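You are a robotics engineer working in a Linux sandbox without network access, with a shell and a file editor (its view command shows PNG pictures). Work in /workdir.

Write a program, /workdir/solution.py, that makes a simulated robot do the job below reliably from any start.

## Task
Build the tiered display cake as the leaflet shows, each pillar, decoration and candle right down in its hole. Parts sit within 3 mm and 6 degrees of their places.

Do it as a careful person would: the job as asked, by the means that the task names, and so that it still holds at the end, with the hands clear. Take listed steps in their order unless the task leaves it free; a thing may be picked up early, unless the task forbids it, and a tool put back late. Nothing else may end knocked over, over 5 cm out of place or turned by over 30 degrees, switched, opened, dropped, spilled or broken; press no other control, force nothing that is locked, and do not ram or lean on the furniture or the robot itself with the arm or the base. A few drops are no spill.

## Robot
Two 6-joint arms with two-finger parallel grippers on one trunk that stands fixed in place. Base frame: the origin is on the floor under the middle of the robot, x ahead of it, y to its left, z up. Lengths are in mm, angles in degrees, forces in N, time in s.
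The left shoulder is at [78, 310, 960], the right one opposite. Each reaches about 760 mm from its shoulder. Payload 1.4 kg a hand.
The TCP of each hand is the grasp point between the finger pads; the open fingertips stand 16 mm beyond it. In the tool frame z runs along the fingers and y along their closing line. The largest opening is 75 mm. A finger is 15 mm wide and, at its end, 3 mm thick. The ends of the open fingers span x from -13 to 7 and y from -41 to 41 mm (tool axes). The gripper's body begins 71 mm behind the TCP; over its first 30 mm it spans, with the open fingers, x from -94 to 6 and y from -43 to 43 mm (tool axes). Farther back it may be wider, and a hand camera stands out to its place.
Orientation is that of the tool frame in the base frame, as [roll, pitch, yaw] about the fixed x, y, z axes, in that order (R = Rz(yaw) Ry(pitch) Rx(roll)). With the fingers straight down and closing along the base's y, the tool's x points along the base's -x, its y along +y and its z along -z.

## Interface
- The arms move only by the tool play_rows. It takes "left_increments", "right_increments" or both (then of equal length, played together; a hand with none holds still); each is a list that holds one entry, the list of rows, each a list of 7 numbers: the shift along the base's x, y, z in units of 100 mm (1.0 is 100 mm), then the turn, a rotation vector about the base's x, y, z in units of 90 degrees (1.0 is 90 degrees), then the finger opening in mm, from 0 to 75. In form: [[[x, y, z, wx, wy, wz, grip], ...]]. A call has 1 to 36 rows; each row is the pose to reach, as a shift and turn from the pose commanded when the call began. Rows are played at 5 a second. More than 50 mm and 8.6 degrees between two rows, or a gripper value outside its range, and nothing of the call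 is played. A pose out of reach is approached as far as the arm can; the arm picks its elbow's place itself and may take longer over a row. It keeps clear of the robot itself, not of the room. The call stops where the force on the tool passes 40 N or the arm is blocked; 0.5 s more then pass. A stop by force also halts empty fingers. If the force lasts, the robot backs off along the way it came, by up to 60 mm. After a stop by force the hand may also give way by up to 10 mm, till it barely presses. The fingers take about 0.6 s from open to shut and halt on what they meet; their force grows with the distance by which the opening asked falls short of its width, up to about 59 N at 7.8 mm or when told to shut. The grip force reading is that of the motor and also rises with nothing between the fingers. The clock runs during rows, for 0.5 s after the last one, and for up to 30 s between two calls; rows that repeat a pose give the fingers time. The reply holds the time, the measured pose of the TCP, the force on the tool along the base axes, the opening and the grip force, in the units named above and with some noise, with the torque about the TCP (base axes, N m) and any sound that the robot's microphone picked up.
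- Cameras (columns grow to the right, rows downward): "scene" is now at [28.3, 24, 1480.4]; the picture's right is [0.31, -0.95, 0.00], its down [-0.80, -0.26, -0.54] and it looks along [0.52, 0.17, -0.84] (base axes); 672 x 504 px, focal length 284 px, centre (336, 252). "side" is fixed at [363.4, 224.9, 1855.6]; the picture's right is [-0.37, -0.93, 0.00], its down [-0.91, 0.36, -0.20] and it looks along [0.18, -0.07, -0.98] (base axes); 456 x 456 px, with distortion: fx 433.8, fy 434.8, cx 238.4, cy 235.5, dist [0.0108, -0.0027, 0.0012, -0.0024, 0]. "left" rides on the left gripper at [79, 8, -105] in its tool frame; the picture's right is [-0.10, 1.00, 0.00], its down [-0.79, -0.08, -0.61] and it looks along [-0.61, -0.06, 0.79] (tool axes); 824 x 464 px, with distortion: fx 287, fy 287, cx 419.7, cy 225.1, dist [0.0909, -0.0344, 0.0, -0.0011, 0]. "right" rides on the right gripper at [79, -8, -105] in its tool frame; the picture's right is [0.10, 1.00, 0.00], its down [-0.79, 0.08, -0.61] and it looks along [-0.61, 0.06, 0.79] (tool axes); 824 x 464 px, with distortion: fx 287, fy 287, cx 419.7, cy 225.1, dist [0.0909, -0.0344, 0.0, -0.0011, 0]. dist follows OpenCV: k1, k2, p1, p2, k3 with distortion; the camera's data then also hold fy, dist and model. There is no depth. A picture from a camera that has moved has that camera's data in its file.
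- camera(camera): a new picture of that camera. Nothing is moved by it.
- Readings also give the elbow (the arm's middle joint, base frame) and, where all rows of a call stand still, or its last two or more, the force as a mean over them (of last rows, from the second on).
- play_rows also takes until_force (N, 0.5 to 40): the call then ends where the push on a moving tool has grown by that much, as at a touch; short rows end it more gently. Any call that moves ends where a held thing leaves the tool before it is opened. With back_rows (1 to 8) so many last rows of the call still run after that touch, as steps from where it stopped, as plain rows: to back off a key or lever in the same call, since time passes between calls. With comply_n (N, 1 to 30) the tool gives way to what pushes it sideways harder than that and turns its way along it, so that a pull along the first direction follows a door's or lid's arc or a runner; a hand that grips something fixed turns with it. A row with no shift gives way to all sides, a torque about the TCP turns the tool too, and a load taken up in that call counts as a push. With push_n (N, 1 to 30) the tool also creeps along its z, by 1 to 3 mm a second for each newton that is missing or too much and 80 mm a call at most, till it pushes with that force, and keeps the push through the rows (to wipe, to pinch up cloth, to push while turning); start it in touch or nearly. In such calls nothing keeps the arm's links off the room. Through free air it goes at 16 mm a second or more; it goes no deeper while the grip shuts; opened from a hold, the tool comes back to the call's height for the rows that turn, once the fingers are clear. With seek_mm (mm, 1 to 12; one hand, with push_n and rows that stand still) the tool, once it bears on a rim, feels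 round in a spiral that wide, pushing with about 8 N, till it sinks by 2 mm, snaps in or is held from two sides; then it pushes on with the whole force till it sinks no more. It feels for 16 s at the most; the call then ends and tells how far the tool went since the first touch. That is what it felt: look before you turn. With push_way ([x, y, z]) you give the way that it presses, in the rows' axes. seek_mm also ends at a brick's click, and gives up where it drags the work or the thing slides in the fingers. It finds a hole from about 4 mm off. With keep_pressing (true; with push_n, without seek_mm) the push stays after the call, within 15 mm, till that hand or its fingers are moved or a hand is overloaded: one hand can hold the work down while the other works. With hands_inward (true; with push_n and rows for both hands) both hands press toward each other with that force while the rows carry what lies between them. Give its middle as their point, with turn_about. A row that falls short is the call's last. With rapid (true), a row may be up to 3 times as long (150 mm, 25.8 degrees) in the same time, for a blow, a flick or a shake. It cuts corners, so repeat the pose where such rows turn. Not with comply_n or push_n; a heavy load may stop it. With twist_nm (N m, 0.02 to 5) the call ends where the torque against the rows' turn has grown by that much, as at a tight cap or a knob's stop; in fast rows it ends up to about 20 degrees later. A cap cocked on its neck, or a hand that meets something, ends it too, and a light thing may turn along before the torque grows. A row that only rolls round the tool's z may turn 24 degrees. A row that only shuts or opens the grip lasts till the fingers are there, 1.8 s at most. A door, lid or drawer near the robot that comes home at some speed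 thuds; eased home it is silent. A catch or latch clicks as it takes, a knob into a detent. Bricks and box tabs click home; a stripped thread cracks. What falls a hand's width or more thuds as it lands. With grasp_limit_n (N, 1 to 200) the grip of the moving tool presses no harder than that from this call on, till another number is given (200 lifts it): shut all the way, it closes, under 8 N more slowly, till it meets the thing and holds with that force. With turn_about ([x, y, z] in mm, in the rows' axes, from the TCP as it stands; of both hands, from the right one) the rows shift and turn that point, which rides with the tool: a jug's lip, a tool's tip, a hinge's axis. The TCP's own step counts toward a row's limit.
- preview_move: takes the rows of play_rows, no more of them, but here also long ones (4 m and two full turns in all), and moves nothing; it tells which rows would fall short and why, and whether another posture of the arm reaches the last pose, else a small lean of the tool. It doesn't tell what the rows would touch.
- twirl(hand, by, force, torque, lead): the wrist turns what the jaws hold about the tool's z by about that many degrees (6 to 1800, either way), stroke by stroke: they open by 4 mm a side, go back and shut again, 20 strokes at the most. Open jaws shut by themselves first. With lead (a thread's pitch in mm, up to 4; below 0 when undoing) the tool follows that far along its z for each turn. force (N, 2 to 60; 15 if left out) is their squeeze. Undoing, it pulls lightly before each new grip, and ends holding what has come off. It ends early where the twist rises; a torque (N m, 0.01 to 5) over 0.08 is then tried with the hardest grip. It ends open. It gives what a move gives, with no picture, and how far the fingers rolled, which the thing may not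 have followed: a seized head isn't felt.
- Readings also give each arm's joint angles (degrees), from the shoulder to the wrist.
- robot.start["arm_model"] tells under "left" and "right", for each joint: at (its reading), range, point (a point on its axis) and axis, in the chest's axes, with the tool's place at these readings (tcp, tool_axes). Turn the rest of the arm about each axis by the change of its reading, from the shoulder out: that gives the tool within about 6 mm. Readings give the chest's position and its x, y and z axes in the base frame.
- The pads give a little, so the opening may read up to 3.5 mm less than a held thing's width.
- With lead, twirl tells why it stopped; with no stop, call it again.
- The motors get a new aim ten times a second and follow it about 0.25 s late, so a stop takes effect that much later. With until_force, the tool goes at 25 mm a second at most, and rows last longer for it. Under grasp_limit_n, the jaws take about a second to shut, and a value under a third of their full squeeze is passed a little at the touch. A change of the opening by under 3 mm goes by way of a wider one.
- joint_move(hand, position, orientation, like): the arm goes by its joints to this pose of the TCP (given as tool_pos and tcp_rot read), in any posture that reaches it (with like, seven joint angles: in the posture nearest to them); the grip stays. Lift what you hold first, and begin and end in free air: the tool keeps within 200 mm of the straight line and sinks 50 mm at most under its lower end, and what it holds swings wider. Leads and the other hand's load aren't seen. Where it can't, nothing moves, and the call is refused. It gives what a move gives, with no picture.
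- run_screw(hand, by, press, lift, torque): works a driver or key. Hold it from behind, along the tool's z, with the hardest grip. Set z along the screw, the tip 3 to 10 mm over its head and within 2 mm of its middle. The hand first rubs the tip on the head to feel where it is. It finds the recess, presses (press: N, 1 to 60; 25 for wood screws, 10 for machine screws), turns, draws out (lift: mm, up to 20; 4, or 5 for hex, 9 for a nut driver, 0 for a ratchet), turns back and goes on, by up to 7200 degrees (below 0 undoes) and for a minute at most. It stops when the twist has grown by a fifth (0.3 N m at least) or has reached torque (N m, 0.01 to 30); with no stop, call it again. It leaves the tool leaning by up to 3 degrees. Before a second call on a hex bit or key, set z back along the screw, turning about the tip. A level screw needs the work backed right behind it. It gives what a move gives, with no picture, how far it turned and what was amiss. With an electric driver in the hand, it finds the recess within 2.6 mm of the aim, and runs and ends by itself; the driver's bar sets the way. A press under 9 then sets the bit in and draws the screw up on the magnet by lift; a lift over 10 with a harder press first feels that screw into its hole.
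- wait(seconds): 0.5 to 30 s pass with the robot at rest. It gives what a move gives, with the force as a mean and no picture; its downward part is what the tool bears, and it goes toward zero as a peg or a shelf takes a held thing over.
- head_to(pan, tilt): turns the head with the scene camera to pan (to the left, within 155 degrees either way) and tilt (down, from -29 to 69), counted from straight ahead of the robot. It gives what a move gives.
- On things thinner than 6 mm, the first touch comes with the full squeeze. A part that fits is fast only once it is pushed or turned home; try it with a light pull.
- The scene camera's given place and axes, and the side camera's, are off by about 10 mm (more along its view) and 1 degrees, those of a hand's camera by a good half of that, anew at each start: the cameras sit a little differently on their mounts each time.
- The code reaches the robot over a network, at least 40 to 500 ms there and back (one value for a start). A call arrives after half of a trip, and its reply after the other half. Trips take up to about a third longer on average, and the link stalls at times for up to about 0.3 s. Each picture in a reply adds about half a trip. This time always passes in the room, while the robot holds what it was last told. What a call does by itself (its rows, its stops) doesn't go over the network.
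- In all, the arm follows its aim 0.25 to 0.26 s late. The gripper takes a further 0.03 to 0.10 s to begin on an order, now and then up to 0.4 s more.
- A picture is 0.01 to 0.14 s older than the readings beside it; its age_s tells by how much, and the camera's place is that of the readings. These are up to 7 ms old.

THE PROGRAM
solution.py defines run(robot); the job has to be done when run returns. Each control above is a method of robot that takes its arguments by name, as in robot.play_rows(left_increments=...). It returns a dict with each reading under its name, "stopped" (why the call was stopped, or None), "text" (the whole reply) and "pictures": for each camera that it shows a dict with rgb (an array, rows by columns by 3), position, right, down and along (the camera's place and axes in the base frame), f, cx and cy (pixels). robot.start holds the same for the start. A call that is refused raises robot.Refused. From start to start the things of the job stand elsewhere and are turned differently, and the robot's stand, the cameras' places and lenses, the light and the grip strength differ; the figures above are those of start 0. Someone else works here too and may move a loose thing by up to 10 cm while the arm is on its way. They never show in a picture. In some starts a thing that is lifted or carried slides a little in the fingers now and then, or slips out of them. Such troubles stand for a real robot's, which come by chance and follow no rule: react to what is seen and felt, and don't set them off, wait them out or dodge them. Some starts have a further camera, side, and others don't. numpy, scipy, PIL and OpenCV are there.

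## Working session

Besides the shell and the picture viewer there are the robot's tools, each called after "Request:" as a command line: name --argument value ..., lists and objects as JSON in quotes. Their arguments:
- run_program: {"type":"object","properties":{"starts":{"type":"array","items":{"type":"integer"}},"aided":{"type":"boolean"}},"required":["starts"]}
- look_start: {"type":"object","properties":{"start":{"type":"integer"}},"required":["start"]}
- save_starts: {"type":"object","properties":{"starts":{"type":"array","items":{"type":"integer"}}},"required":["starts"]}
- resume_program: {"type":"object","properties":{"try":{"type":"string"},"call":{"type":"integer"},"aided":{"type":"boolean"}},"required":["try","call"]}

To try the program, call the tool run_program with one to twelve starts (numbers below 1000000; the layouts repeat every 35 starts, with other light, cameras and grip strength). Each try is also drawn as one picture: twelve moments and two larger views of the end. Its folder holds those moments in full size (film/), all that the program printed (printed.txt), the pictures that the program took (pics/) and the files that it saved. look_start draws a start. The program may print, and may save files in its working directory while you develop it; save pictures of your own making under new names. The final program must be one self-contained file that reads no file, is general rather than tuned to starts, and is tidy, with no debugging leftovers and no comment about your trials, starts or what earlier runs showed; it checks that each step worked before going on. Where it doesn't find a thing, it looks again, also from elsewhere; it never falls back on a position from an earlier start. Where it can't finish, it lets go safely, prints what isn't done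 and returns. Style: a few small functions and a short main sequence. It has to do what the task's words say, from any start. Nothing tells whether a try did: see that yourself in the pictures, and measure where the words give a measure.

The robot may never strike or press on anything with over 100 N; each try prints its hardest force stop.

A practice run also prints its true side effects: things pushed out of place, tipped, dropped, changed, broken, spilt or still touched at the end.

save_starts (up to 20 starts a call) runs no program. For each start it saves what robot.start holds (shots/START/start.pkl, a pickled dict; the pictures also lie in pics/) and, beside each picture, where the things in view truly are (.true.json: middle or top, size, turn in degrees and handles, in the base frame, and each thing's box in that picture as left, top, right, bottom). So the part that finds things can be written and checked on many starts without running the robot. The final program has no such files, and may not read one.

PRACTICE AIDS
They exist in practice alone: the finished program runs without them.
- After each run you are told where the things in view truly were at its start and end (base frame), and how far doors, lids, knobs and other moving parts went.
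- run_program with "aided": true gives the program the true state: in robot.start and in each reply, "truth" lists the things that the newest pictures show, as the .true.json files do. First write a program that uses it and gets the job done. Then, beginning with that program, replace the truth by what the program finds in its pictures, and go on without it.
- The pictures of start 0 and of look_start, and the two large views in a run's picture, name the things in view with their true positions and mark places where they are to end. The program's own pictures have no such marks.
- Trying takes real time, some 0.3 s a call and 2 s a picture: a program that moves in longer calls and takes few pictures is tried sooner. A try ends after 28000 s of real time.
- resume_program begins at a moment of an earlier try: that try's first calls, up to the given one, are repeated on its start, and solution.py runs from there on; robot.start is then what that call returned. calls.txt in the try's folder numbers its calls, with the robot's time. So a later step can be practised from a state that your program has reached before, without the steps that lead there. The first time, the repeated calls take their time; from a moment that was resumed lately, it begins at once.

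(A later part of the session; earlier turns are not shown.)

```bash
cd /workdir && sed -n 1700,2125p solution.py
```

```text
    """Brings the part's lower end right over its hole."""
    arm, kind = plan.arm, plan.part.kind
    aim = (kind.peg + HOVER) * UP - arm.drift(apply(seat_of(plan), kind.bottom * UP)) * HOVER
    for _ in range(5):
        arm.settle(shifted(tool_for(plan, aim[2]), aim * (1, 1, 0)))
        watch(world, plan, eyes)
        miss = length((tip_offset(plan) - aim) * (1, 1, 0.3))
        if miss < 1.2:
            return
    if miss > 3:
        raise Trouble(f'the {kind.name} could not be brought over its place')


def lowest_lift(world, plan):
    """How far over its seat the part is when it is about to jam, or the opening fingers to touch something."""
    peg = plan.part.kind.peg
    lifts = np.arange(max(0, peg - 64 / max(1, abs(plan.tilt))), peg - 3)
    cloud = clouds([tool_for(plan, lift) for lift in lifts], hand_points(just_open(plan.part.kind), plan.arm.side))
    clear = clearance(cloud, solids_of(world.standing())) > 1
    return lifts[clear.argmax()] if clear.any() else lifts[-1]


def is_in(plan, lift):
    """Whether the part's lower end is in its hole, and no farther than this over its seat."""
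    off = tip_offset(plan)
    return off[2] < min(lift, plan.part.kind.peg - 3) and length(off[:2]) < 4


def insert(world, plan, eyes):
    """Lowers the part into its hole; tells whether it went in."""
    arm, peg = plan.arm, plan.part.kind.peg
    line_up(world, plan, eyes)
    arm.dip(HOVER + 10)
    watch(world, plan, eyes)
    if is_in(plan, peg):
        lift = lowest_lift(world, plan)
        arm.move(tool_for(plan, lift), pace=5)
        for enough in (lift + 4, max(lift + 4, 0.6 * peg)):
            arm.settle(tool_for(plan, lift), within=2, tries=1)
            watch(world, plan, eyes)
            if is_in(plan, enough):
                return True
    arm.move(tool_for(plan, peg + HOVER + 3), pace=6)
    return False


def seating_error(world, plan, eyes):
    """How far from its seat the part that was let go is seen to be."""
    part, shots = plan.part, {each: each.look() for each in eyes}
    narrow, wide = ((1, 1, 3), 2.5, (8, 5, 3.5, 2.5, 2)), ((4, 4, 12), 8, (30, 22, 15, 10, 7, 5, 3, 2))
    for place_doubt, tilt, reaches in (narrow, wide):
        part.correct(seat_of(plan))
        doubts = {each: ARM_DOUBT for each in eyes}
        doubts[part] = spread(place_doubt, tilt / (2.5 if part.kind.stand else 1), 4)
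        matches = adjust(world, shots, [part.root, part], doubts, reaches)
        seen = np.concatenate([matches[each, part] for each in eyes])
        if not refuted(seen, GOOD_SHARE):
            break
    if refuted(seen):
        raise Fallen(part)
    return step_between(seat_of(plan), part.frame)


def check_seat(world, plan, eyes):
    """Makes sure that the part sits right down in its place, once it has stopped rocking."""
    for _ in range(2):
        off = seating_error(world, plan, eyes)
        if off[2] < 2.5 and length(off[:2]) < 3 and length(off[3:5]) < 3 and abs(off[5]) < 4.5:
            plan.part.correct(seat_of(plan))
            return
        world.robot.wait(seconds=2)
    raise Trouble(f'the {plan.part.kind.name} does not sit right')


def place(world, part, parent, seat, variety):
    plan = best_plan(world, part, parent, seat, variety)
    arm, kind, eyes = plan.arm, part.kind, take_up_stations(world, plan, variety)
    if not watch(world, plan, eyes, afresh=True) and variety < 0.5:
        raise Trouble(f'the {kind.name} was not seen well over its place')
    arm.move(tool_for(plan, kind.peg + HOVER + 5), pace=8)
    if not any(insert(world, plan, eyes) for _ in range(3)):
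        raise Trouble(f'the {kind.name} did not go into its place')
    plan.seat = seat
    part.put(seat_of(plan), parent)
    let_go(arm, kind)
    check_seat(world, plan, eyes)


# ---------------------------------------------------------------- finding what has fallen

def resting_poses(kind):
    """How a dropped part may stand or lie on a level, with its middle over the origin."""
    turns = [*product((76, 90, 104), range(0, 360, 15)), *product([0] if kind.stand else [], (0, 30, 60))]
    centred = pose(-UP * (kind.bottom + kind.top) / 2)
    frames = [upright((0, 0, 0), yaw) @ pose(turn=(0, tilt, 0)) @ centred for tilt, yaw in turns]
    return [shifted(frame, -apply(frame, kind.rims)[:, 2].min() * UP) for frame in frames]


def coloured_spots(world, shot, kind):
    """Where a picture shows patches of a kind's colour on level ground, other than its known twins."""
    tint, size = shot.rgb @ np.float32(kind.colour), 1.5 + kind.radius / 3
    tint = cv2.GaussianBlur(tint, (0, 0), size) - cv2.GaussianBlur(tint, (0, 0), 3 * size)
    peaks = np.argwhere(tint == cv2.dilate(tint, np.ones((21, 21))))
    pixels = peaks[np.argsort(-tint[tuple(peaks.T)])[:60], ::-1]
    ground = solids_of(world.standing())
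    twins = solids_of(thing for thing in world.standing() if thing.kind.colour == kind.colour and not thing.kind.stand)
    for ray in shot.rays(pixels):
        way = shot.eye + np.outer(np.arange(100, 900, 2), ray)
        way = way[:1 + (clearance(way[:, None], ground) < 0).argmax()]
        roomy = clearance(way[None, -1:] + 8 * UP, ground)[0] > 5 and clearance(way[None], twins, floor=0)[0] > 3
        near = min(length(way[-1] - arm.base) for arm in world.arms) < 720
        if len(way) > 1 and roomy and near and way[-1, 0] > world.table_edge:
            yield way[-1]


def spot_fallen(world, arm, part, view):
    """The best fit of a dropped part in the picture from a pose, and what it sits in, if anything."""
    kind, near = part.kind, origin(part.frame)
    take_view(world, arm, view)
    shot = arm.look()
    for landmark in sorted(world.things, key=lambda thing: length(origin(thing.frame) - near)):
        if agree(world, arm, shot, landmark, 10, 3):
            break
    screens = world.screens([])
    finds = [(fit(shot, kind.model, parent.frame @ pose(spot), spread((3, 3, 5), 3, 8), screens), parent)
             for parent, spot in empty_places(world.standing(), kind)]
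    for spot in islice(coloured_spots(world, shot, kind), 6):
        frames = [shifted(frame, spot) for frame in resting_poses(kind)]
        found = search(shot, kind.model, frames, spread((8, 8, 1), 5, 10), screens, 50 + 2 * kind.radius, 3)
        finds.append((found, None))
    return max(finds, key=lambda find: find[0].worth, default=(Fit(part.frame, 0.0, 0), None))


def find_fallen(world, part):
    """Looks for a dropped part from several sides, and then closely at what seems to be it."""
    part.put(part.frame, None)
    world.things = [thing for thing in world.things if thing is not part]
    fell_at = origin(part.frame)
    for side, arm in product((0, 35, -35), sorted(world.arms, key=lambda arm: length(fell_at - arm.base))):
        found, parent = spot_fallen(world, arm, part, lookout(arm, fell_at, side, 20))
        if found.worth > 0.4:
            found, parent = spot_fallen(world, arm, part, lookout(arm, origin(found.frame), side, 10, 240))
        if found.worth > 0.6:
            part.put(found.frame, parent)
            if not parent:
                world.add(part)
            return
    raise Trouble(f'a fallen {part.kind.name} was not found')


# ---------------------------------------------------------------- shifting the cake

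SLIDING = 3.0       # N


def draw_near(world, attempt):
    """Draws the large tier within easy reach, by the bell in its middle."""
    arm, cake, bell = world.left, world.cake, world.cake.children[0]
    goal = working_place(world, cake)
    hold = inverse(bell.frame) @ pose(origin(bell.frame)) @ grasp_on(BELL, bearing(goal - arm.base), 40 + 2 * attempt)
    rest(world, world.right)
    take_hold(world, arm, bell, hold)
    try:
        for _ in range(3):
            way, start = (goal - origin(cake.frame)) * (1, 1, 0), arm.frame
            if length(way) < 8:
                break
            arm.follow(straight_path(start, shifted(start, way), 6), SLIDING * unit(way) - UP)
            arm.move(arm.frame)
            cake.correct(shifted(cake.frame, (origin(arm.frame) - origin(start)) * (1, 1, 0)))
            sight(world, arm, cake, 8, 4)
    finally:
        let_go(arm, BELL)
    if length(goal - origin(cake.frame)) > 20:
        raise Trouble('the large tier could not be drawn near')


def pushing_pose(cake, heading):
    """Both open fingertips touch the large tier's side."""
    return tool_pose(apply(upright(origin(cake.frame), heading), (-90, 0, -20)), heading, 47) @ pose((4.7, 0, -16))


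def level(heading):
    return upright((0, 0, 0), heading)[:3, 0]


def pushing_heading(arm, cake, way):
    """The heading nearest to the way at which the arm gets behind the cake."""
    def cost(heading):
        behind = shifted(pushing_pose(cake, heading), -25 * level(heading))
        frames = [shifted(behind, rise * UP) for rise in (0, 50, 100, 150)]
        room = clearance(arm.clouds(frames), BODY, floor=0).min()
        return abs(wrapped(heading - bearing(way))) + 10 * max(0, 20 - min(map(arm.slack, frames)), 30 - room)
    return min(np.arange(-60, 61, 5.0), key=cost)


def push_once(world, arm, cake):
    """Pushes the cake one stroke toward where it stood."""
    heading = pushing_heading(arm, cake, origin(world.home) - origin(cake.frame))
    travel(world, arm, shifted(pushing_pose(cake, heading), -25 * level(heading)))
    sight(world, arm, cake, 12, 5)
    way, start = origin(world.home) - origin(cake.frame), pushing_pose(cake, heading)
    skew = wrapped(bearing(way) - heading)
    ahead = level(heading + np.clip(skew, -12, 12))
    stroke = np.clip(way @ ahead, 0, 90 if abs(skew) < 25 else 60)
    arm.move(shifted(start, -6 * level(heading)), pace=10)
    arm.follow(straight_path(arm.frame, shifted(start, stroke * ahead), 5), SLIDING * ahead)
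    cake.correct(shifted(cake.frame, (origin(arm.frame) - origin(start)) @ ahead * ahead))
    arm.move(shifted(arm.frame, -25 * level(heading)), pace=10)
    sight(world, arm, cake, 12, 10)


def push_home(world, attempt):
    """Pushes the finished cake back to where it stood."""
    clear_hands(world)
    world.left.grip(75)
    for _ in range(4):
        way = origin(world.home) - origin(world.cake.frame)
        passed = abs(bearing(way)) > 100
        if length(way) < (40 if passed else 18 + 5 * attempt):
            return
        if passed:
            break
        push_once(world, world.left, world.cake)
    raise Trouble('the cake is not back where it stood')


# ---------------------------------------------------------------- after a mishap

def back_off(world, arm):
    """Lifts a hand out of whatever it is close to."""
    if clearance(arm.clouds([arm.frame]), solids_of(world.standing()))[0] < 25:
        arm.move(via(arm, arm.frame, arm.frame[2, 3] + 50, 0), pace=8)


def clear_hands(world):
    for arm in world.arms:
        back_off(world, arm)
    for arm in sorted(world.arms, key=lambda arm: len(arm.children)):
        rest(world, arm)


def free_arm(world, place):
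    """The empty hand that is nearest to a place."""
    return min(world.arms, key=lambda arm: (len(arm.children), length(place - arm.base)))


def free_spot(world, part):
    """A pose on the table for a held part, where it and the hand are clear of all else."""
    arm, hold = part.parent, inverse(part.local)
    height = TABLE_TOP - part.kind.bottom
    places = box_corners(world.table_edge + np.arange(80, 400, 40), np.arange(-200, 600, 40), [height])
    frames = [upright(place, bearing(place - arm.base) - bearing(hold[:3, 2])) for place in places]
    room = clearance(arm.clouds([frame @ hold for frame in frames]), solids_of(world.standing()), 60, floor=0)
    return frames[np.minimum(room, [arm.slack(frame @ hold) for frame in frames]).argmax()]


def set_down(world, part, frame):
    """Lowers a held part onto the table and lets go of it."""
    arm = part.parent
    tool = frame @ inverse(part.local)
    travel(world, arm, via(arm, tool, tool[2, 3] + 40, 0))
    arm.move(shifted(tool, -2 * UP), pace=5)
    part.put(frame, None)
    world.add(part)
    let_go(arm, part.kind)


def put_back(world, part):
    """Returns a held part to where it was taken from."""
    rack, spot = part.source
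    if not rack:
        return set_down(world, part, spot)
    shallow = shifted(spot, UP * max(0, -spot[2, 3] - part.kind.peg))
    place(world, part, rack, shallow, 1)
    part.local = spot


def find_standing(world, thing):
    """Looks for a tier or rack on the table: round where it was, or else with the head's camera."""
    thing.stand_under(thing.frame)
    world.add(thing)
    try:
        find_again(world, free_arm(world, origin(thing.frame)), thing)
    except Trouble:
        clear_hands(world)
        survey(world, [thing])
        find_again(world, free_arm(world, origin(thing.frame)), thing)


def find_lost(world, thing):
    """Tiers and racks are looked for standing on the table, and the cake's parts also wherever they may lie."""
    if not thing.kind.peg:
        return find_standing(world, thing)
    if thing.kind.stand:
        with suppress(Trouble):
            return find_standing(world, thing)
    find_fallen(world, thing)


def recover(world, mishap):
    """Gets the hands clear, and finds again what was lost."""
    clear_hands(world)
    if isinstance(mishap, Lost):
        find_lost(world, mishap.thing if isinstance(mishap, Fallen) else mishap.thing.root)
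        clear_hands(world)


def persist(world, step, *arguments, tries=7):
    """Attempts a step, recovering from each mishap; tells whether it worked."""
    mishap = None
    for attempt in range(tries):
        try:
            if mishap:
                recover(world, mishap)
            step(world, attempt, *arguments)
            return True
        except (Trouble, world.robot.Refused) as trouble:
            print('Mishap:', trouble)
            mishap = trouble
    print('Not done:', mishap)
    return False


# ---------------------------------------------------------------- the job

LEAFLET = {BELL: 1, PILLAR: 4, ROSE: 4, PINK_TIER: 1, SMALL_TIER: 1, HOLDER: 4, CANDLE: 4, HEART: 1}


def prepare(world, attempt):
    for arm in world.arms:
        calibrate(arm)
        arm.follow(joint_path(arm, arm.frame, resting_pose(arm)))
    world.things = [world.cake, Thing(PINK_TIER), Thing(SMALL_TIER), full_rack(HIGH_RACK), full_rack(LOW_RACK)]
    margin = table_margin(survey(world, world.things), origin(world.cake.frame))
    for arm in (world.right, world.left):
        find_bias(world, arm, world.cake)
    world.table_edge = world.cake.frame[0, 3] - margin


def places_to_fill(world, kind):
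    """The places on the cake that still lack a part of this kind, the farthest first."""
    return sorted(empty_places(world.cake.family(), kind),
                  key=lambda place: -length(apply(place[0].frame, place[1]) - world.left.base))


def fetch(world, kind, parent, spot, variety):
    """Picks up a part for this place; one that sits badly there is taken out again."""
    parts = occupants(parent, kind, spot) or [thing for thing in world.standing()
                                              if thing.kind is kind and thing.root is not world.cake]
    if not parts:
        raise Lost(Thing(kind, world.cake.frame), 'is missing')
    for _ in range(2):
        grasp = best_grasp(world, parts, parent.frame @ pose(spot), variety)
        if grasp.room < -5:
            raise Lost(grasp.part, 'is out of reach')
        if stands_as_planned(world, grasp):
            break
    pick(world, grasp)


def install(world, attempt, kind, parent, spot):
    """Takes a part to its place; after two misses it is put back and taken anew."""
    variety = min(attempt / 2, 2)
    if world.held() and attempt % 2 == 0:
        put_back(world, world.held()[0])
    if not world.held():
        fetch(world, kind, parent, spot, variety)
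    place(world, world.held()[0], parent, pose(spot), variety)


def leaning_candles(world):
    """Looks at the candles from two sides; gives those that lean."""
    seats = {thing: thing.local for thing in world.cake.family() if thing.kind is CANDLE}
    for arm in world.arms:
        find_again(world, arm, world.cake)
        shots = {arm: sight(world, arm, world.cake, 3, 1)}
        for candle in seats:
            adjust(world, shots, [candle], {candle: spread(1.5, 5, 1)})
    leaning = [candle for candle in seats if angle_between(candle.frame[:3, 2], UP) > 4.5]
    for candle in seats.keys() - leaning:
        candle.local = seats[candle]
    return leaning


def straighten_candles(world, attempt):
    for candle in leaning_candles(world):
        persist(world, install, CANDLE, candle.parent, HOLDER.places[CANDLE][0], tries=3)


def build(world):
    """Follows the leaflet; tells whether it came to its end."""
    for kind in LEAFLET:
        for parent, spot in places_to_fill(world, kind):
            if not persist(world, install, kind, parent, spot):
                return False
            if kind is BELL:
                world.home = world.cake.frame
                persist(world, draw_near)
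    return True


def finish(world, attempt):
    """Lets go of whatever is still held, and takes both hands away."""
    for part in world.held():
        if attempt < 2:
            put_back(world, part)
        else:
            set_down(world, part, free_spot(world, part))
    clear_hands(world)


def report(world):
    for kind, count in LEAFLET.items():
        missing = count - sum(thing.kind is kind for thing in world.cake.family())
        if missing:
            print(f'Not on the cake: {missing} x {kind.name}')


def run(robot):
    world = World(robot)
    if persist(world, prepare, tries=2) and build(world):
        persist(world, push_home, tries=3)
        persist(world, straighten_candles, tries=2)
    persist(world, finish, tries=4)
    report(world)
```

```bash
cd /workdir && ls runs/042_start103 runs/042_start103/film; cat w/seq.py w/strip.py w/replay.py; cat w/r102.py
```

```text
runs/042_start103:
calls.txt
film
film.png
pics
printed.txt
solution.py

runs/042_start103/film:
00_0s.png
01_69s.png
02_124s.png
03_178s.png
04_295s.png
05_475s.png
06_742s.png
07_978s.png
08_1217s.png
09_1433s.png
10_1769s.png
11_2117s.png
import sys,glob,json,os,numpy as np
d='/workdir/runs/'+sys.argv[1]
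cams=[c for c in (l.split() for l in open(d+'/calls.txt')) if c[3]=='camera']
pics=sorted([p for p in glob.glob(d+'/pics/*.json') if not os.path.basename(p).startswith('000')],key=lambda p:int(os.path.basename(p).split('_')[0]))
out='';last=-9;pair=False
for i,(c,p) in enumerate(zip(cams,pics)):
    n=int(c[0]); nxt=i+1<len(cams) and int(cams[i+1][0])==n+1; s=os.path.basename(p).split('_')[1][0]
    if n==last+1: pass
    elif nxt: out+=s.upper(); pair=True
    else:
        if pair: out+='\n%s %ss '%(c[0],c[1])
        pair=False; out+=s
    last=n
print(out)
"""strip.py RUN T0 T1 [cols] : montage of the program's pictures between two sim times"""
import sys,glob,cv2,numpy as np,os
d='/workdir/runs/'+sys.argv[1]; t0,t1=map(float,sys.argv[2:4]); cols=int(sys.argv[4]) if len(sys.argv)>4 else 4
calls=[l.split() for l in open(d+'/calls.txt')]; cams=[c for c in calls if c[3]=='camera']
pics=sorted([p for p in glob.glob(d+'/pics/*.png') if not os.path.basename(p).startswith('000')],key=lambda p:int(os.path.basename(p).split('_')[0]))
print(len(cams),len(pics))
out=[]; w=1680//cols; h=w*464//824
for c,p in zip(cams[::-1],pics[::-1]):
    if t0<=float(c[1])<=t1:
        im=cv2.resize(cv2.imread(p),(w,h),interpolation=cv2.INTER_AREA); cv2.putText(im,'call %s %ss %s'%(c[0],c[1],os.path.basename(p)[:-4]),(4,14),0,.45,(0,255,255),1); out.insert(0,im)
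while len(out)%cols: out.append(out[0]*0)
cv2.imwrite('/workdir/w/a.png',np.vstack([np.hstack(out[i:i+cols]) for i in range(0,len(out),cols)]))
"""replay.py RUN LAYOUT [last picture]: runs the dev build on a try's recorded pictures; logs in /tmp/rep/RUN"""
import sys,os,glob,json,pickle,cv2,numpy as np
run_dir='/workdir/runs/'+sys.argv[1]; srcdir=os.environ.get('SRC','/workdir/src')
out='/tmp/rep/'+sys.argv[1]; os.makedirs(out,exist_ok=True); os.chdir(out); os.system('rm -f '+out+'/*')
exec(compile(''.join(open(f).read() for f in sorted(glob.glob(srcdir+'/[a-y]_*.py'))+['/workdir/w/dev.py',srcdir+'/z_main.py']),'src','exec'),globals())
start=pickle.load(open('/workdir/shots/%s/start.pkl'%sys.argv[1].split('start')[1],'rb'))
pics=sorted([p for p in glob.glob(run_dir+'/pics/*.png') if not os.path.basename(p).startswith('000')],key=lambda p:int(os.path.basename(p).split('_')[0]))
def load(path):
    c=json.load(open(path[:-4]+'.json')); c['rgb']=cv2.imread(path)[...,::-1].copy()
    for k in ('position','right','down','along'): c[k]=np.array(c[k],float)
    return c
class Fake:
    class Refused(Exception): pass
    def __init__(r): r.start=start; r.i=0; r.width=0
    def wait(r,seconds): return dict(stopped=None,text='')
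    def head_to(r,pan,tilt): return dict(stopped=None,text='')
    def camera(r,camera):
        p=pics[r.i]; r.i+=1; LOG('PIC',os.path.basename(p)); assert camera in p,(camera,p)
        return dict(stopped=None,text='',pictures={camera:load(p)})
R=Fake()
def setread(a,T): a.reading=a.command=T; a.angles=arm_joints(a.base,T)[0]; a.reply={a.side+'_finger_force':0,a.side+'_contact_force':[0,0,0]}
def picture(a):
    p=a.robot.camera(camera=a.side)['pictures'][a.side]; T=camera_pose(p)@inverse(a.mount); LOG('   off plan',step_between(a.reading,T)); setread(a,T); return p
def follow(a,path,force=None): setread(a,arm_tool(a.base,a.joints(path[-1]))); _C[0]+=1; return True
def grip(a,opening,**k): a.opening=float(np.clip(opening,0,75)); a.gap=a.opening or R.width
Arm.picture=picture; Arm.follow=follow; Arm.grip=grip; Arm.settle=lambda a,g,**k: follow(a,[g]); Arm.dip=lambda a,d: follow(a,[shifted(a.frame,-d*UP)])
_hold=take_hold
def take_hold(world,arm,part,hold): R.width=part.kind.width-.7; return _hold(world,arm,part,hold)
for f in sys.argv[2:]: exec(open('/workdir/w/'+f).read())
run(R)
pics[:]=[p for p in pics if '/015_' not in p]
def build(world):
    cake=world.cake; cake.correct(upright((*CAKE,822),yaw_of(cake.frame)))
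    for kind in LEAFLET:
        if kind is PINK_TIER: break
        for parent,spot in places_to_fill(world,kind):
            part=[t for t in world.standing() if t.kind is kind and t.root is not cake][0]; part.put(parent.frame@pose(spot),parent)
    R.i=[i for i,p in enumerate(pics) if '/421_' in p][0]
    sight(world,world.right,cake,15,10)
    R.i=[i for i,p in enumerate(pics) if '/403_' in p][0]
    for a in world.arms: a.follow([resting_pose(a)])
    for parent,spot in places_to_fill(world,PINK_TIER):
        fetch(world,PINK_TIER,parent,spot,0); CHECK(world,'held')
        place(world,world.held()[0],parent,pose(spot),0)
    sys.exit()
CAKE=(475,190)
```

Request:
run_program --starts '[113,114,115,116,117,118,119,120,121,122,123,124]'

```text
start 113: the program ran to its end; ended at 1995 s after 803 calls; force stops 0; side effects: none; picture: runs/043_start113/film.png
truly, at the start (base frame, mm): large cake tier middle [526.0, 242.0, 781.0], turned -87.0 degrees; cake pillar middle [510.0, 608.0, 796.0], turned -105.0 degrees; sugar rose middle [456.0, 622.0, 781.0], turned -105.0 degrees; candle holder middle [461.0, -146.0, 765.0], turned -81.0 degrees; cake candle middle [516.0, -137.0, 780.0], turned -81.0 degrees; cake pillar middle [497.0, 560.0, 796.0], turned -105.0 degrees; sugar rose middle [443.0, 574.0, 781.0], turned -105.0 degrees; candle holder middle [453.0, -97.0, 765.0], turned -81.0 degrees; cake candle middle [508.0, -88.0, 780.0], turned -81.0 degrees; cake pillar middle [484.0, 511.0, 796.0], turned -105.0 degrees; sugar rose middle [430.0, 526.0, 781.0], turned -105.0 degrees; candle holder middle [445.0, -47.0, 765.0], turned -81.0 degrees; cake candle middle [500.0, -39.0, 780.0], turned -81.0 degrees; cake pillar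 middle [471.0, 463.0, 796.0], turned -105.0 degrees; sugar rose middle [417.0, 478.0, 781.0], turned -105.0 degrees; candle holder middle [437.0, 2.0, 765.0], turned -81.0 degrees
truly, at the end (base frame, mm): large cake tier middle [536.0, 237.0, 781.0], turned -86.0 degrees; cake pillar middle [500.0, 267.0, 836.0], turned -141.0 degrees; sugar rose middle [529.0, 313.0, 821.0], turned 170.0 degrees; candle holder middle [493.0, 234.0, 940.0], turned -35.0 degrees; cake candle middle [533.0, 279.0, 977.0], turned 7.0 degrees; cake pillar middle [505.0, 201.0, 836.0], turned -149.0 degrees; sugar rose middle [611.0, 243.0, 821.0], turned -145.0 degrees; candle holder middle [539.0, 194.0, 940.0], turned -10.0 degrees; cake candle middle [539.0, 194.0, 977.0], turned -85.0 degrees; cake pillar middle [566.0, 272.0, 836.0], turned -141.0 degrees; sugar rose middle [460.0, 231.0, 821.0], turned -146.0 degrees; candle holder middle [579.0, 240.0, 940.0], turned -33.0 degrees; cake candle middle [580.0, 240.0, 977.0], turned -70.0 degrees; cake pillar middle [571.0, 207.0, 836.0], turned -150.0 degrees; sugar rose middle [541.0, 161.0, 821.0], turned -86.0 degrees; candle holder middle [533.0, 279.0, 940.0], turned -124.0 degrees

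start 114: the program ran to its end; ended at 1914 s after 808 calls; force stops 0; side effects: none; picture: runs/043_start114/film.png
truly, at the start (base frame, mm): large cake tier middle [572.0, 154.0, 781.0], turned -95.0 degrees; cake pillar middle [488.0, 549.0, 796.0], turned -95.0 degrees; sugar rose middle [432.0, 554.0, 781.0], turned -95.0 degrees; candle holder middle [426.0, -228.0, 765.0], turned -92.0 degrees; cake candle middle [482.0, -230.0, 780.0], turned -92.0 degrees; cake pillar middle [484.0, 499.0, 796.0], turned -95.0 degrees; sugar rose middle [428.0, 504.0, 781.0], turned -95.0 degrees; candle holder middle [427.0, -178.0, 765.0], turned -92.0 degrees; cake candle middle [483.0, -180.0, 780.0], turned -92.0 degrees; cake pillar middle [479.0, 449.0, 796.0], turned -95.0 degrees; sugar rose middle [423.0, 454.0, 781.0], turned -95.0 degrees; candle holder middle [429.0, -128.0, 765.0], turned -92.0 degrees; cake candle middle [485.0, -130.0, 780.0], turned -92.0 degrees; cake pillar middle [475.0, 399.0, 796.0], turned -95.0 degrees; sugar rose middle [419.0, 404.0, 781.0], turned -95.0 degrees; candle holder middle [430.0, -78.0, 765.0], turned -92.0 degrees
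truly, at the end (base frame, mm): large cake tier middle [579.0, 150.0, 781.0], turned -96.0 degrees; cake pillar middle [549.0, 186.0, 836.0], turned -144.0 degrees; sugar rose middle [654.0, 142.0, 821.0], turned -141.0 degrees; candle holder middle [576.0, 107.0, 940.0], turned -21.0 degrees; cake candle middle [576.0, 107.0, 977.0], turned -28.0 degrees; cake pillar middle [543.0, 120.0, 836.0], turned -165.0 degrees; sugar rose middle [571.0, 75.0, 821.0], turned 136.0 degrees; candle holder middle [537.0, 154.0, 940.0], turned -51.0 degrees; cake candle middle [583.0, 192.0, 977.0], turned -127.0 degrees; cake pillar middle [615.0, 179.0, 836.0], turned -150.0 degrees; sugar rose middle [586.0, 225.0, 821.0], turned -44.0 degrees; candle holder middle [584.0, 192.0, 940.0], turned -135.0 degrees; cake candle middle [622.0, 145.0, 977.0], turned -81.0 degrees; cake pillar middle [608.0, 114.0, 836.0], turned -160.0 degrees; sugar rose middle [503.0, 157.0, 821.0], turned -132.0 degrees; candle holder middle [622.0, 146.0, 940.0], turned -54.0 degrees
Mishap: the pink tier is not where it was

start 115: the program ran to its end; ended at 1937 s after 777 calls; force stops 0; side effects: none; picture: runs/043_start115/film.png
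truly, at the start (base frame, mm): large cake tier middle [558.0, 154.0, 781.0], turned -92.0 degrees; cake pillar middle [508.0, 533.0, 796.0], turned -91.0 degrees; sugar rose middle [452.0, 535.0, 781.0], turned -91.0 degrees; candle holder middle [454.0, -268.0, 765.0], turned -93.0 degrees; cake candle middle [510.0, -271.0, 780.0], turned -93.0 degrees; cake pillar middle [507.0, 483.0, 796.0], turned -91.0 degrees; sugar rose middle [451.0, 485.0, 781.0], turned -91.0 degrees; candle holder middle [456.0, -218.0, 765.0], turned -93.0 degrees; cake candle middle [512.0, -221.0, 780.0], turned -93.0 degrees; cake pillar middle [506.0, 433.0, 796.0], turned -91.0 degrees; sugar rose middle [450.0, 435.0, 781.0], turned -91.0 degrees; candle holder middle [459.0, -168.0, 765.0], turned -93.0 degrees; cake candle middle [515.0, -171.0, 780.0], turned -93.0 degrees; cake pillar middle [505.0, 383.0, 796.0], turned -91.0 degrees; sugar rose middle [449.0, 385.0, 781.0], turned -91.0 degrees; candle holder middle [461.0, -118.0, 765.0], turned -93.0 degrees
truly, at the end (base frame, mm): large cake tier middle [567.0, 155.0, 781.0], turned -99.0 degrees; cake pillar middle [540.0, 193.0, 836.0], turned -145.0 degrees; sugar rose middle [642.0, 143.0, 821.0], turned -136.0 degrees; candle holder middle [525.0, 161.0, 940.0], turned -48.0 degrees; cake candle middle [525.0, 162.0, 977.0], turned -98.0 degrees; cake pillar middle [529.0, 127.0, 836.0], turned -168.0 degrees; sugar rose middle [555.0, 81.0, 821.0], turned 132.0 degrees; candle holder middle [573.0, 198.0, 940.0], turned -141.0 degrees; cake candle middle [562.0, 113.0, 977.0], turned -15.0 degrees; cake pillar middle [605.0, 182.0, 836.0], turned -164.0 degrees; sugar rose middle [578.0, 230.0, 821.0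], turned -48.0 degrees; candle holder middle [561.0, 113.0, 940.0], turned -23.0 degrees; cake candle middle [610.0, 149.0, 977.0], turned -76.0 degrees; cake pillar middle [595.0, 118.0, 836.0], turned -168.0 degrees; sugar rose middle [492.0, 167.0, 821.0], turned -136.0 degrees; candle holder middle [610.0, 150.0, 940.0], turned -52.0 degrees

start 116: the program ran to its end; ended at 2142 s after 811 calls; force stops 0; side effects: none; picture: runs/043_start116/film.png
truly, at the start (base frame, mm): large cake tier middle [539.0, 229.0, 781.0], turned -100.0 degrees; cake pillar middle [455.0, 646.0, 796.0], turned -88.0 degrees; sugar rose middle [399.0, 644.0, 781.0], turned -88.0 degrees; candle holder middle [457.0, -199.0, 765.0], turned -94.0 degrees; cake candle middle [513.0, -203.0, 780.0], turned -94.0 degrees; cake pillar middle [457.0, 596.0, 796.0], turned -88.0 degrees; sugar rose middle [401.0, 594.0, 781.0], turned -88.0 degrees; candle holder middle [461.0, -149.0, 765.0], turned -94.0 degrees; cake candle middle [517.0, -153.0, 780.0], turned -94.0 degrees; cake pillar middle [459.0, 546.0, 796.0], turned -88.0 degrees; sugar rose middle [403.0, 544.0, 781.0], turned -88.0 degrees; candle holder middle [464.0, -99.0, 765.0], turned -94.0 degrees; cake candle middle [520.0, -103.0, 780.0], turned -94.0 degrees; cake pillar middle [461.0, 496.0, 796.0], turned -88.0 degrees; sugar rose middle [405.0, 494.0, 781.0], turned -88.0 degrees; candle holder middle [468.0, -50.0, 765.0], turned -94.0 degrees
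truly, at the end (base frame, mm): large cake tier middle [548.0, 220.0, 781.0], turned -97.0 degrees; cake pillar middle [519.0, 256.0, 836.0], turned -136.0 degrees; sugar rose middle [623.0, 210.0, 821.0], turned -135.0 degrees; candle holder middle [506.0, 224.0, 940.0], turned -49.0 degrees; cake candle middle [543.0, 177.0, 977.0], turned -22.0 degrees; cake pillar middle [511.0, 191.0, 836.0], turned -161.0 degrees; sugar rose middle [538.0, 145.0, 821.0], turned 135.0 degrees; candle holder middle [554.0, 262.0, 940.0], turned -127.0 degrees; cake candle middle [554.0, 261.0, 977.0], turned -120.0 degrees; cake pillar middle [585.0, 248.0, 836.0], turned -154.0 degrees; sugar rose middle [557.0, 295.0, 821.0], turned 174.0 degrees; candle holder middle [544.0, 177.0, 940.0], turned -36.0 degrees; cake candle middle [591.0, 213.0, 977.0], turned -82.0 degrees; sugar rose middle [472.0, 229.0, 821.0], turned -126.0 degrees; candle holder middle [591.0, 214.0, 940.0], turned -53.0 degrees; cake candle middle [506.0, 224.0, 977.0], turned -52.0 degrees

start 117: the program ran to its end; ended at 2196 s after 785 calls; force stops 0; side effects: none; picture: runs/043_start117/film.png
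truly, at the start (base frame, mm): large cake tier middle [597.0, 146.0, 781.0], turned -90.0 degrees; cake pillar middle [500.0, 546.0, 796.0], turned -90.0 degrees; sugar rose middle [444.0, 546.0, 781.0], turned -90.0 degrees; candle holder middle [406.0, -243.0, 765.0], turned -96.0 degrees; cake candle middle [462.0, -249.0, 780.0], turned -96.0 degrees; cake pillar middle [500.0, 496.0, 796.0], turned -90.0 degrees; sugar rose middle [444.0, 496.0, 781.0], turned -90.0 degrees; candle holder middle [412.0, -193.0, 765.0], turned -96.0 degrees; cake candle middle [467.0, -199.0, 780.0], turned -96.0 degrees; cake pillar middle [500.0, 446.0, 796.0], turned -90.0 degrees; sugar rose middle [444.0, 446.0, 781.0], turned -90.0 degrees; candle holder middle [417.0, -143.0, 765.0], turned -96.0 degrees; cake candle middle [473.0, -150.0, 780.0], turned -96.0 degrees; cake pillar middle [500.0, 396.0, 796.0], turned -90.0 degrees; sugar rose middle [444.0, 396.0, 781.0], turned -90.0 degrees; candle holder middle [423.0, -94.0, 765.0], turned -96.0 degrees
truly, at the end (base frame, mm): large cake tier middle [607.0, 147.0, 781.0], turned -88.0 degrees; cake pillar middle [573.0, 178.0, 836.0], turned -157.0 degrees; sugar rose middle [682.0, 149.0, 821.0], turned -126.0 degrees; candle holder middle [565.0, 145.0, 940.0], turned -42.0 degrees; cake candle middle [610.0, 104.0, 977.0], turned -12.0 degrees; cake pillar middle [575.0, 112.0, 836.0], turned -163.0 degrees; sugar rose middle [610.0, 71.0, 821.0], turned 143.0 degrees; candle holder middle [610.0, 104.0, 940.0], turned -19.0 degrees; cake candle middle [565.0, 144.0, 977.0], turned -43.0 degrees; cake pillar middle [638.0, 180.0, 836.0], turned -146.0 degrees; sugar rose middle [603.0, 222.0, 821.0],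 turned -37.0 degrees; candle holder middle [605.0, 189.0, 940.0], turned -133.0 degrees; cake candle middle [605.0, 189.0, 977.0], turned -131.0 degrees; cake pillar middle [641.0, 115.0, 836.0], turned -156.0 degrees; sugar rose middle [531.0, 143.0, 821.0], turned -126.0 degrees; candle holder middle [650.0, 149.0, 940.0], turned -42.0 degrees

start 118: the program ran to its end; ended at 1943 s after 810 calls; force stops 0; side effects: none; picture: runs/043_start118/film.png
truly, at the start (base frame, mm): large cake tier middle [545.0, 181.0, 781.0], turned -100.0 degrees; cake pillar middle [498.0, 610.0, 796.0], turned -90.0 degrees; sugar rose middle [442.0, 610.0, 781.0], turned -90.0 degrees; candle holder middle [468.0, -273.0, 765.0], turned -92.0 degrees; cake candle middle [524.0, -275.0, 780.0], turned -92.0 degrees; cake pillar middle [498.0, 560.0, 796.0], turned -90.0 degrees; sugar rose middle [442.0, 560.0, 781.0], turned -90.0 degrees; candle holder middle [469.0, -223.0, 765.0], turned -92.0 degrees; cake candle middle [525.0, -225.0, 780.0], turned -92.0 degrees; cake pillar middle [498.0, 510.0, 796.0], turned -90.0 degrees; sugar rose middle [442.0, 510.0, 781.0], turned -90.0 degrees; candle holder middle [470.0, -173.0, 765.0], turned -92.0 degrees; cake candle middle [526.0, -175.0, 780.0], turned -92.0 degrees; cake pillar middle [498.0, 460.0, 796.0], turned -90.0 degrees; sugar rose middle [442.0, 460.0, 781.0], turned -90.0 degrees; candle holder middle [472.0, -123.0, 765.0], turned -92.0 degrees
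truly, at the end (base frame, mm): large cake tier middle [556.0, 180.0, 781.0], turned -102.0 degrees; cake pillar middle [531.0, 220.0, 836.0], turned -133.0 degrees; sugar rose middle [630.0, 165.0, 821.0], turned -133.0 degrees; candle holder middle [548.0, 138.0, 940.0], turned -16.0 degrees; cake candle middle [515.0, 189.0, 977.0], turned -72.0 degrees; cake pillar middle [517.0, 155.0, 836.0], turned -167.0 degrees; sugar rose middle [540.0, 106.0, 821.0], turned 130.0 degrees; candle holder middle [566.0, 222.0, 940.0], turned -117.0 degrees; cake candle middle [549.0, 139.0, 977.0], turned -22.0 degrees; cake pillar middle [595.0, 206.0, 836.0], turned -152.0 degrees; sugar rose middle [571.0, 255.0, 821.0], turned -50.0 degrees; candle holder middle [515.0, 189.0, 940.0], turned -57.0 degrees; cake candle middle [599.0, 172.0, 977.0], turned -82.0 degrees; cake pillar middle [581.0, 142.0, 836.0], turned -160.0 degrees; sugar rose middle [482.0, 196.0, 821.0], turned -131.0 degrees; candle holder middle [599.0, 172.0, 940.0], turned -59.0 degrees
Mishap: the pink tier is not where it was

start 119: the program ran to its end; ended at 1915 s after 778 calls; force stops 0; side effects: none; picture: runs/043_start119/film.png
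truly, at the start (base frame, mm): large cake tier middle [584.0, 152.0, 781.0], turned -89.0 degrees; cake pillar middle [507.0, 532.0, 796.0], turned -101.0 degrees; sugar rose middle [452.0, 543.0, 781.0], turned -101.0 degrees; candle holder middle [458.0, -251.0, 765.0], turned -92.0 degrees; cake candle middle [514.0, -253.0, 780.0], turned -92.0 degrees; cake pillar middle [497.0, 483.0, 796.0], turned -101.0 degrees; sugar rose middle [442.0, 494.0, 781.0], turned -101.0 degrees; candle holder middle [460.0, -201.0, 765.0], turned -92.0 degrees; cake candle middle [516.0, -203.0, 780.0], turned -92.0 degrees; cake pillar middle [488.0, 434.0, 796.0], turned -101.0 degrees; sugar rose middle [433.0, 445.0, 781.0], turned -101.0 degrees; candle holder middle [462.0, -151.0, 765.0], turned -92.0 degrees; cake candle middle [518.0, -153.0, 780.0], turned -92.0 degrees; cake pillar middle [478.0, 385.0, 796.0], turned -101.0 degrees; sugar rose middle [423.0, 396.0, 781.0], turned -101.0 degrees; candle holder middle [463.0, -101.0, 765.0], turned -92.0 degrees
truly, at the end (base frame, mm): large cake tier middle [587.0, 153.0, 781.0], turned -94.0 degrees; cake pillar middle [556.0, 189.0, 836.0], turned -150.0 degrees; sugar rose middle [662.0, 148.0, 821.0], turned -140.0 degrees; candle holder middle [583.0, 111.0, 940.0], turned -11.0 degrees; cake candle middle [582.0, 111.0, 977.0], turned -14.0 degrees; cake pillar middle [551.0, 123.0, 836.0], turned -173.0 degrees; sugar rose middle [580.0, 78.0, 821.0], turned 130.0 degrees; candle holder middle [543.0, 156.0, 940.0], turned -48.0 degrees; cake candle middle [543.0, 156.0, 977.0], turned -104.0 degrees; cake pillar middle [621.0, 184.0, 836.0], turned -158.0 degrees; sugar rose middle [592.0, 229.0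, 821.0], turned 176.0 degrees; candle holder middle [589.0, 196.0, 940.0], turned -139.0 degrees; cake candle middle [588.0, 196.0, 977.0], turned -132.0 degrees; cake pillar middle [616.0, 118.0, 836.0], turned -168.0 degrees; sugar rose middle [510.0, 159.0, 821.0], turned -139.0 degrees; candle holder middle [628.0, 151.0, 940.0], turned -50.0 degrees

start 120: the program ran to its end; ended at 2028 s after 836 calls; force stops 0; side effects: none; picture: runs/043_start120/film.png
truly, at the start (base frame, mm): large cake tier middle [593.0, 192.0, 781.0], turned -85.0 degrees; cake pillar middle [478.0, 579.0, 796.0], turned -94.0 degrees; sugar rose middle [423.0, 582.0, 781.0], turned -94.0 degrees; candle holder middle [469.0, -193.0, 765.0], turned -78.0 degrees; cake candle middle [523.0, -181.0, 780.0], turned -78.0 degrees; cake pillar middle [475.0, 529.0, 796.0], turned -94.0 degrees; sugar rose middle [419.0, 533.0, 781.0], turned -94.0 degrees; candle holder middle [458.0, -144.0, 765.0], turned -78.0 degrees; cake candle middle [513.0, -133.0, 780.0], turned -78.0 degrees; cake pillar middle [471.0, 479.0, 796.0], turned -94.0 degrees; sugar rose middle [416.0, 483.0, 781.0], turned -94.0 degrees; candle holder middle [448.0, -95.0, 765.0], turned -78.0 degrees; cake candle middle [502.0, -84.0, 780.0], turned -78.0 degrees; cake pillar middle [468.0, 429.0, 796.0], turned -94.0 degrees; sugar rose middle [412.0, 433.0, 781.0], turned -94.0 degrees; candle holder middle [437.0, -47.0, 765.0], turned -78.0 degrees
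truly, at the end (base frame, mm): large cake tier middle [589.0, 202.0, 781.0], turned -84.0 degrees; cake pillar middle [553.0, 232.0, 836.0], turned -148.0 degrees; sugar rose middle [664.0, 209.0, 821.0], turned -129.0 degrees; candle holder middle [548.0, 197.0, 940.0], turned -13.0 degrees; cake candle middle [548.0, 197.0, 977.0], turned -25.0 degrees; cake pillar middle [560.0, 166.0, 836.0], turned -164.0 degrees; sugar rose middle [596.0, 126.0, 821.0], turned 148.0 degrees; candle holder middle [586.0, 245.0, 940.0], turned -115.0 degrees; cake candle middle [586.0, 244.0, 977.0], turned -116.0 degrees; cake pillar middle [619.0, 238.0, 836.0], turned -156.0 degrees; sugar rose middle [582.0, 277.0, 821.0], turned 171.0 degrees; candle holder middle [594.0, 159.0, 940.0], turned -16.0 degrees; cake candle middle [594.0, 159.0, 977.0], turned -123.0 degrees; cake pillar middle [625.0, 173.0, 836.0], turned -163.0 degrees; sugar rose middle [514.0, 195.0, 821.0], turned -137.0 degrees; candle holder middle [633.0, 206.0, 940.0], turned -4.0 degrees
Mishap: the pink tier is not where it was

start 121: the program ran to its end; ended at 2353 s after 903 calls; force stops 0; side effects: none; picture: runs/043_start121/film.png
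truly, at the start (base frame, mm): large cake tier middle [651.0, 177.0, 781.0], turned -99.0 degrees; cake pillar middle [547.0, 577.0, 796.0], turned -89.0 degrees; sugar rose middle [491.0, 576.0, 781.0], turned -89.0 degrees; candle holder middle [502.0, -266.0, 765.0], turned -75.0 degrees; cake candle middle [556.0, -252.0, 780.0], turned -75.0 degrees; cake pillar middle [548.0, 527.0, 796.0], turned -89.0 degrees; sugar rose middle [492.0, 526.0, 781.0], turned -89.0 degrees; candle holder middle [489.0, -218.0, 765.0], turned -75.0 degrees; cake candle middle [543.0, -203.0, 780.0], turned -75.0 degrees; cake pillar middle [550.0, 477.0, 796.0], turned -89.0 degrees; sugar rose middle [494.0, 476.0, 781.0], turned -89.0 degrees; candle holder middle [476.0, -169.0, 765.0], turned -75.0 degrees; cake candle middle [530.0, -155.0, 780.0], turned -75.0 degrees; cake pillar middle [551.0, 427.0, 796.0], turned -89.0 degrees; sugar rose middle [495.0, 426.0, 781.0], turned -89.0 degrees; candle holder middle [463.0, -121.0, 765.0], turned -75.0 degrees
truly, at the end (base frame, mm): large cake tier middle [643.0, 172.0, 781.0], turned -95.0 degrees; cake pillar middle [612.0, 208.0, 836.0], turned -125.0 degrees; sugar rose middle [718.0, 165.0, 821.0], turned -133.0 degrees; candle holder middle [600.0, 175.0, 940.0], turned -26.0 degrees; cake candle middle [645.0, 215.0, 977.0], turned -37.0 degrees; cake pillar middle [606.0, 142.0, 836.0], turned -152.0 degrees; sugar rose middle [635.0, 97.0, 821.0], turned 144.0 degrees; candle holder middle [646.0, 215.0, 940.0], turned -109.0 degrees; cake candle middle [599.0, 175.0, 977.0], turned -61.0 degrees; cake pillar middle [678.0, 202.0, 836.0], turned -141.0 degrees; sugar rose middle [648.0, 248.0, 821.0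], turned -43.0 degrees; candle holder middle [640.0, 130.0, 940.0], turned -5.0 degrees; cake candle middle [640.0, 130.0, 977.0], turned -3.0 degrees; cake pillar middle [672.0, 137.0, 836.0], turned -157.0 degrees; sugar rose middle [567.0, 179.0, 821.0], turned -118.0 degrees; candle holder middle [685.0, 170.0, 940.0], turned -49.0 degrees
Mishap: the candle holder is not where it was

start 122: the program ran to its end; ended at 1929 s after 779 calls; force stops 0; side effects: none; picture: runs/043_start122/film.png
truly, at the start (base frame, mm): large cake tier middle [553.0, 177.0, 781.0], turned -90.0 degrees; cake pillar middle [435.0, 594.0, 796.0], turned -77.0 degrees; sugar rose middle [381.0, 581.0, 781.0], turned -77.0 degrees; candle holder middle [457.0, -206.0, 765.0], turned -93.0 degrees; cake candle middle [512.0, -209.0, 780.0], turned -93.0 degrees; cake pillar middle [447.0, 545.0, 796.0], turned -77.0 degrees; sugar rose middle [392.0, 533.0, 781.0], turned -77.0 degrees; candle holder middle [459.0, -156.0, 765.0], turned -93.0 degrees; cake candle middle [515.0, -159.0, 780.0], turned -93.0 degrees; cake pillar middle [458.0, 497.0, 796.0], turned -77.0 degrees; sugar rose middle [404.0, 484.0, 781.0], turned -77.0 degrees; candle holder middle [462.0, -106.0, 765.0], turned -93.0 degrees; cake candle middle [518.0, -109.0, 780.0], turned -93.0 degrees; cake pillar middle [470.0, 448.0, 796.0], turned -77.0 degrees; sugar rose middle [415.0, 435.0, 781.0], turned -77.0 degrees; candle holder middle [465.0, -56.0, 765.0], turned -93.0 degrees
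truly, at the end (base frame, mm): large cake tier middle [546.0, 163.0, 781.0], turned -87.0 degrees; cake pillar middle [512.0, 195.0, 836.0], turned -124.0 degrees; candle holder middle [549.0, 119.0, 940.0], turned -10.0 degrees; cake candle middle [549.0, 119.0, 977.0], turned -35.0 degrees; cake pillar middle [515.0, 128.0, 836.0], turned -148.0 degrees; sugar rose middle [549.0, 87.0, 821.0], turned 137.0 degrees; candle holder middle [504.0, 160.0, 940.0], turned -44.0 degrees; cake candle middle [545.0, 205.0, 977.0], turned -123.0 degrees; cake pillar middle [577.0, 198.0, 836.0], turned -141.0 degrees; sugar rose middle [542.0, 238.0, 821.0], turned -44.0 degrees; candle holder middle [545.0, 206.0, 940.0], turned -133.0 degrees; cake candle middle [589.0, 164.0, 977.0], turned -71.0 degrees; cake pillar middle [580.0, 131.0, 836.0], turned -148.0 degrees; sugar rose middle [470.0, 160.0, 821.0], turned -118.0 degrees; candle holder middle [589.0, 165.0, 940.0], turned -54.0 degrees; cake candle middle [503.0, 160.0, 977.0], turned -43.0 degrees

start 123: the program ran to its end; ended at 2004 s after 830 calls; force stops 0; side effects: none; picture: runs/043_start123/film.png
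truly, at the start (base frame, mm): large cake tier middle [592.0, 156.0, 781.0], turned -91.0 degrees; cake pillar middle [480.0, 553.0, 796.0], turned -88.0 degrees; sugar rose middle [424.0, 551.0, 781.0], turned -88.0 degrees; candle holder middle [464.0, -267.0, 765.0], turned -93.0 degrees; cake candle middle [520.0, -270.0, 780.0], turned -93.0 degrees; cake pillar middle [482.0, 503.0, 796.0], turned -88.0 degrees; sugar rose middle [426.0, 501.0, 781.0], turned -88.0 degrees; candle holder middle [466.0, -218.0, 765.0], turned -93.0 degrees; cake candle middle [522.0, -220.0, 780.0], turned -93.0 degrees; cake pillar middle [483.0, 453.0, 796.0], turned -88.0 degrees; sugar rose middle [427.0, 451.0, 781.0], turned -88.0 degrees; candle holder middle [469.0, -168.0, 765.0], turned -93.0 degrees; cake candle middle [525.0, -170.0, 780.0], turned -93.0 degrees; cake pillar middle [485.0, 403.0, 796.0], turned -88.0 degrees; sugar rose middle [429.0, 401.0, 781.0], turned -88.0 degrees; candle holder middle [471.0, -118.0, 765.0], turned -93.0 degrees
truly, at the end (base frame, mm): large cake tier middle [601.0, 147.0, 781.0], turned -90.0 degrees; cake pillar middle [568.0, 180.0, 836.0], turned -136.0 degrees; sugar rose middle [676.0, 147.0, 821.0], turned -129.0 degrees; candle holder middle [602.0, 104.0, 940.0], turned -3.0 degrees; cake candle middle [602.0, 105.0, 977.0], turned -9.0 degrees; cake pillar middle [568.0, 114.0, 836.0], turned -156.0 degrees; sugar rose middle [600.0, 71.0, 821.0], turned 142.0 degrees; candle holder middle [559.0, 147.0, 940.0], turned -45.0 degrees; cake candle middle [559.0, 147.0, 977.0], turned -90.0 degrees; cake pillar middle [633.0, 180.0, 836.0], turned -153.0 degrees; sugar rose middle [600.0, 223.0, 821.0], turned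 -38.0 degrees; candle holder middle [601.0, 190.0, 940.0], turned -134.0 degrees; cake candle middle [644.0, 147.0, 977.0], turned -60.0 degrees; cake pillar middle [634.0, 114.0, 836.0], turned -160.0 degrees; sugar rose middle [524.0, 147.0, 821.0], turned -128.0 degrees; candle holder middle [644.0, 147.0, 940.0], turned -45.0 degrees

start 124: the program ran to its end; ended at 2357 s after 822 calls; force stops 0; side effects: none; picture: runs/043_start124/film.png
truly, at the start (base frame, mm): large cake tier middle [604.0, 155.0, 781.0], turned -84.0 degrees; cake pillar middle [457.0, 575.0, 796.0], turned -92.0 degrees; sugar rose middle [401.0, 578.0, 781.0], turned -92.0 degrees; candle holder middle [443.0, -225.0, 765.0], turned -99.0 degrees; cake candle middle [498.0, -234.0, 780.0], turned -99.0 degrees; cake pillar middle [455.0, 525.0, 796.0], turned -92.0 degrees; sugar rose middle [399.0, 528.0, 781.0], turned -92.0 degrees; candle holder middle [451.0, -176.0, 765.0], turned -99.0 degrees; cake candle middle [506.0, -184.0, 780.0], turned -99.0 degrees; cake pillar middle [453.0, 475.0, 796.0], turned -92.0 degrees; sugar rose middle [397.0, 478.0, 781.0], turned -92.0 degrees; candle holder middle [458.0, -126.0, 765.0], turned -99.0 degrees; cake candle middle [514.0, -135.0, 780.0], turned -99.0 degrees; cake pillar middle [451.0, 426.0, 796.0], turned -92.0 degrees; sugar rose middle [395.0, 428.0, 781.0], turned -92.0 degrees; candle holder middle [466.0, -77.0, 765.0], turned -99.0 degrees
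truly, at the end (base frame, mm): large cake tier middle [598.0, 165.0, 781.0], turned -85.0 degrees; cake pillar middle [562.0, 195.0, 836.0], turned -145.0 degrees; sugar rose middle [673.0, 172.0, 821.0], turned -136.0 degrees; candle holder middle [603.0, 123.0, 940.0], turned -9.0 degrees; cake candle middle [556.0, 161.0, 977.0], turned -93.0 degrees; cake pillar middle [568.0, 129.0, 836.0], turned -160.0 degrees; sugar rose middle [605.0, 90.0, 821.0], turned 141.0 degrees; candle holder middle [595.0, 208.0, 940.0], turned -129.0 degrees; cake candle middle [595.0, 208.0, 977.0], turned -127.0 degrees; cake pillar middle [628.0, 201.0, 836.0], turned -145.0 degrees; sugar rose middle [590.0, 240.0, 821.0], turned -40.0 degrees; candle holder middle [556.0, 161.0, 940.0], turned -33.0 degrees; cake candle middle [602.0, 123.0, 977.0], turned -145.0 degrees; cake pillar middle [634.0, 136.0, 836.0], turned -153.0 degrees; sugar rose middle [522.0, 158.0, 821.0], turned -138.0 degrees; candle holder middle [642.0, 170.0, 940.0], turned -54.0 degrees
```

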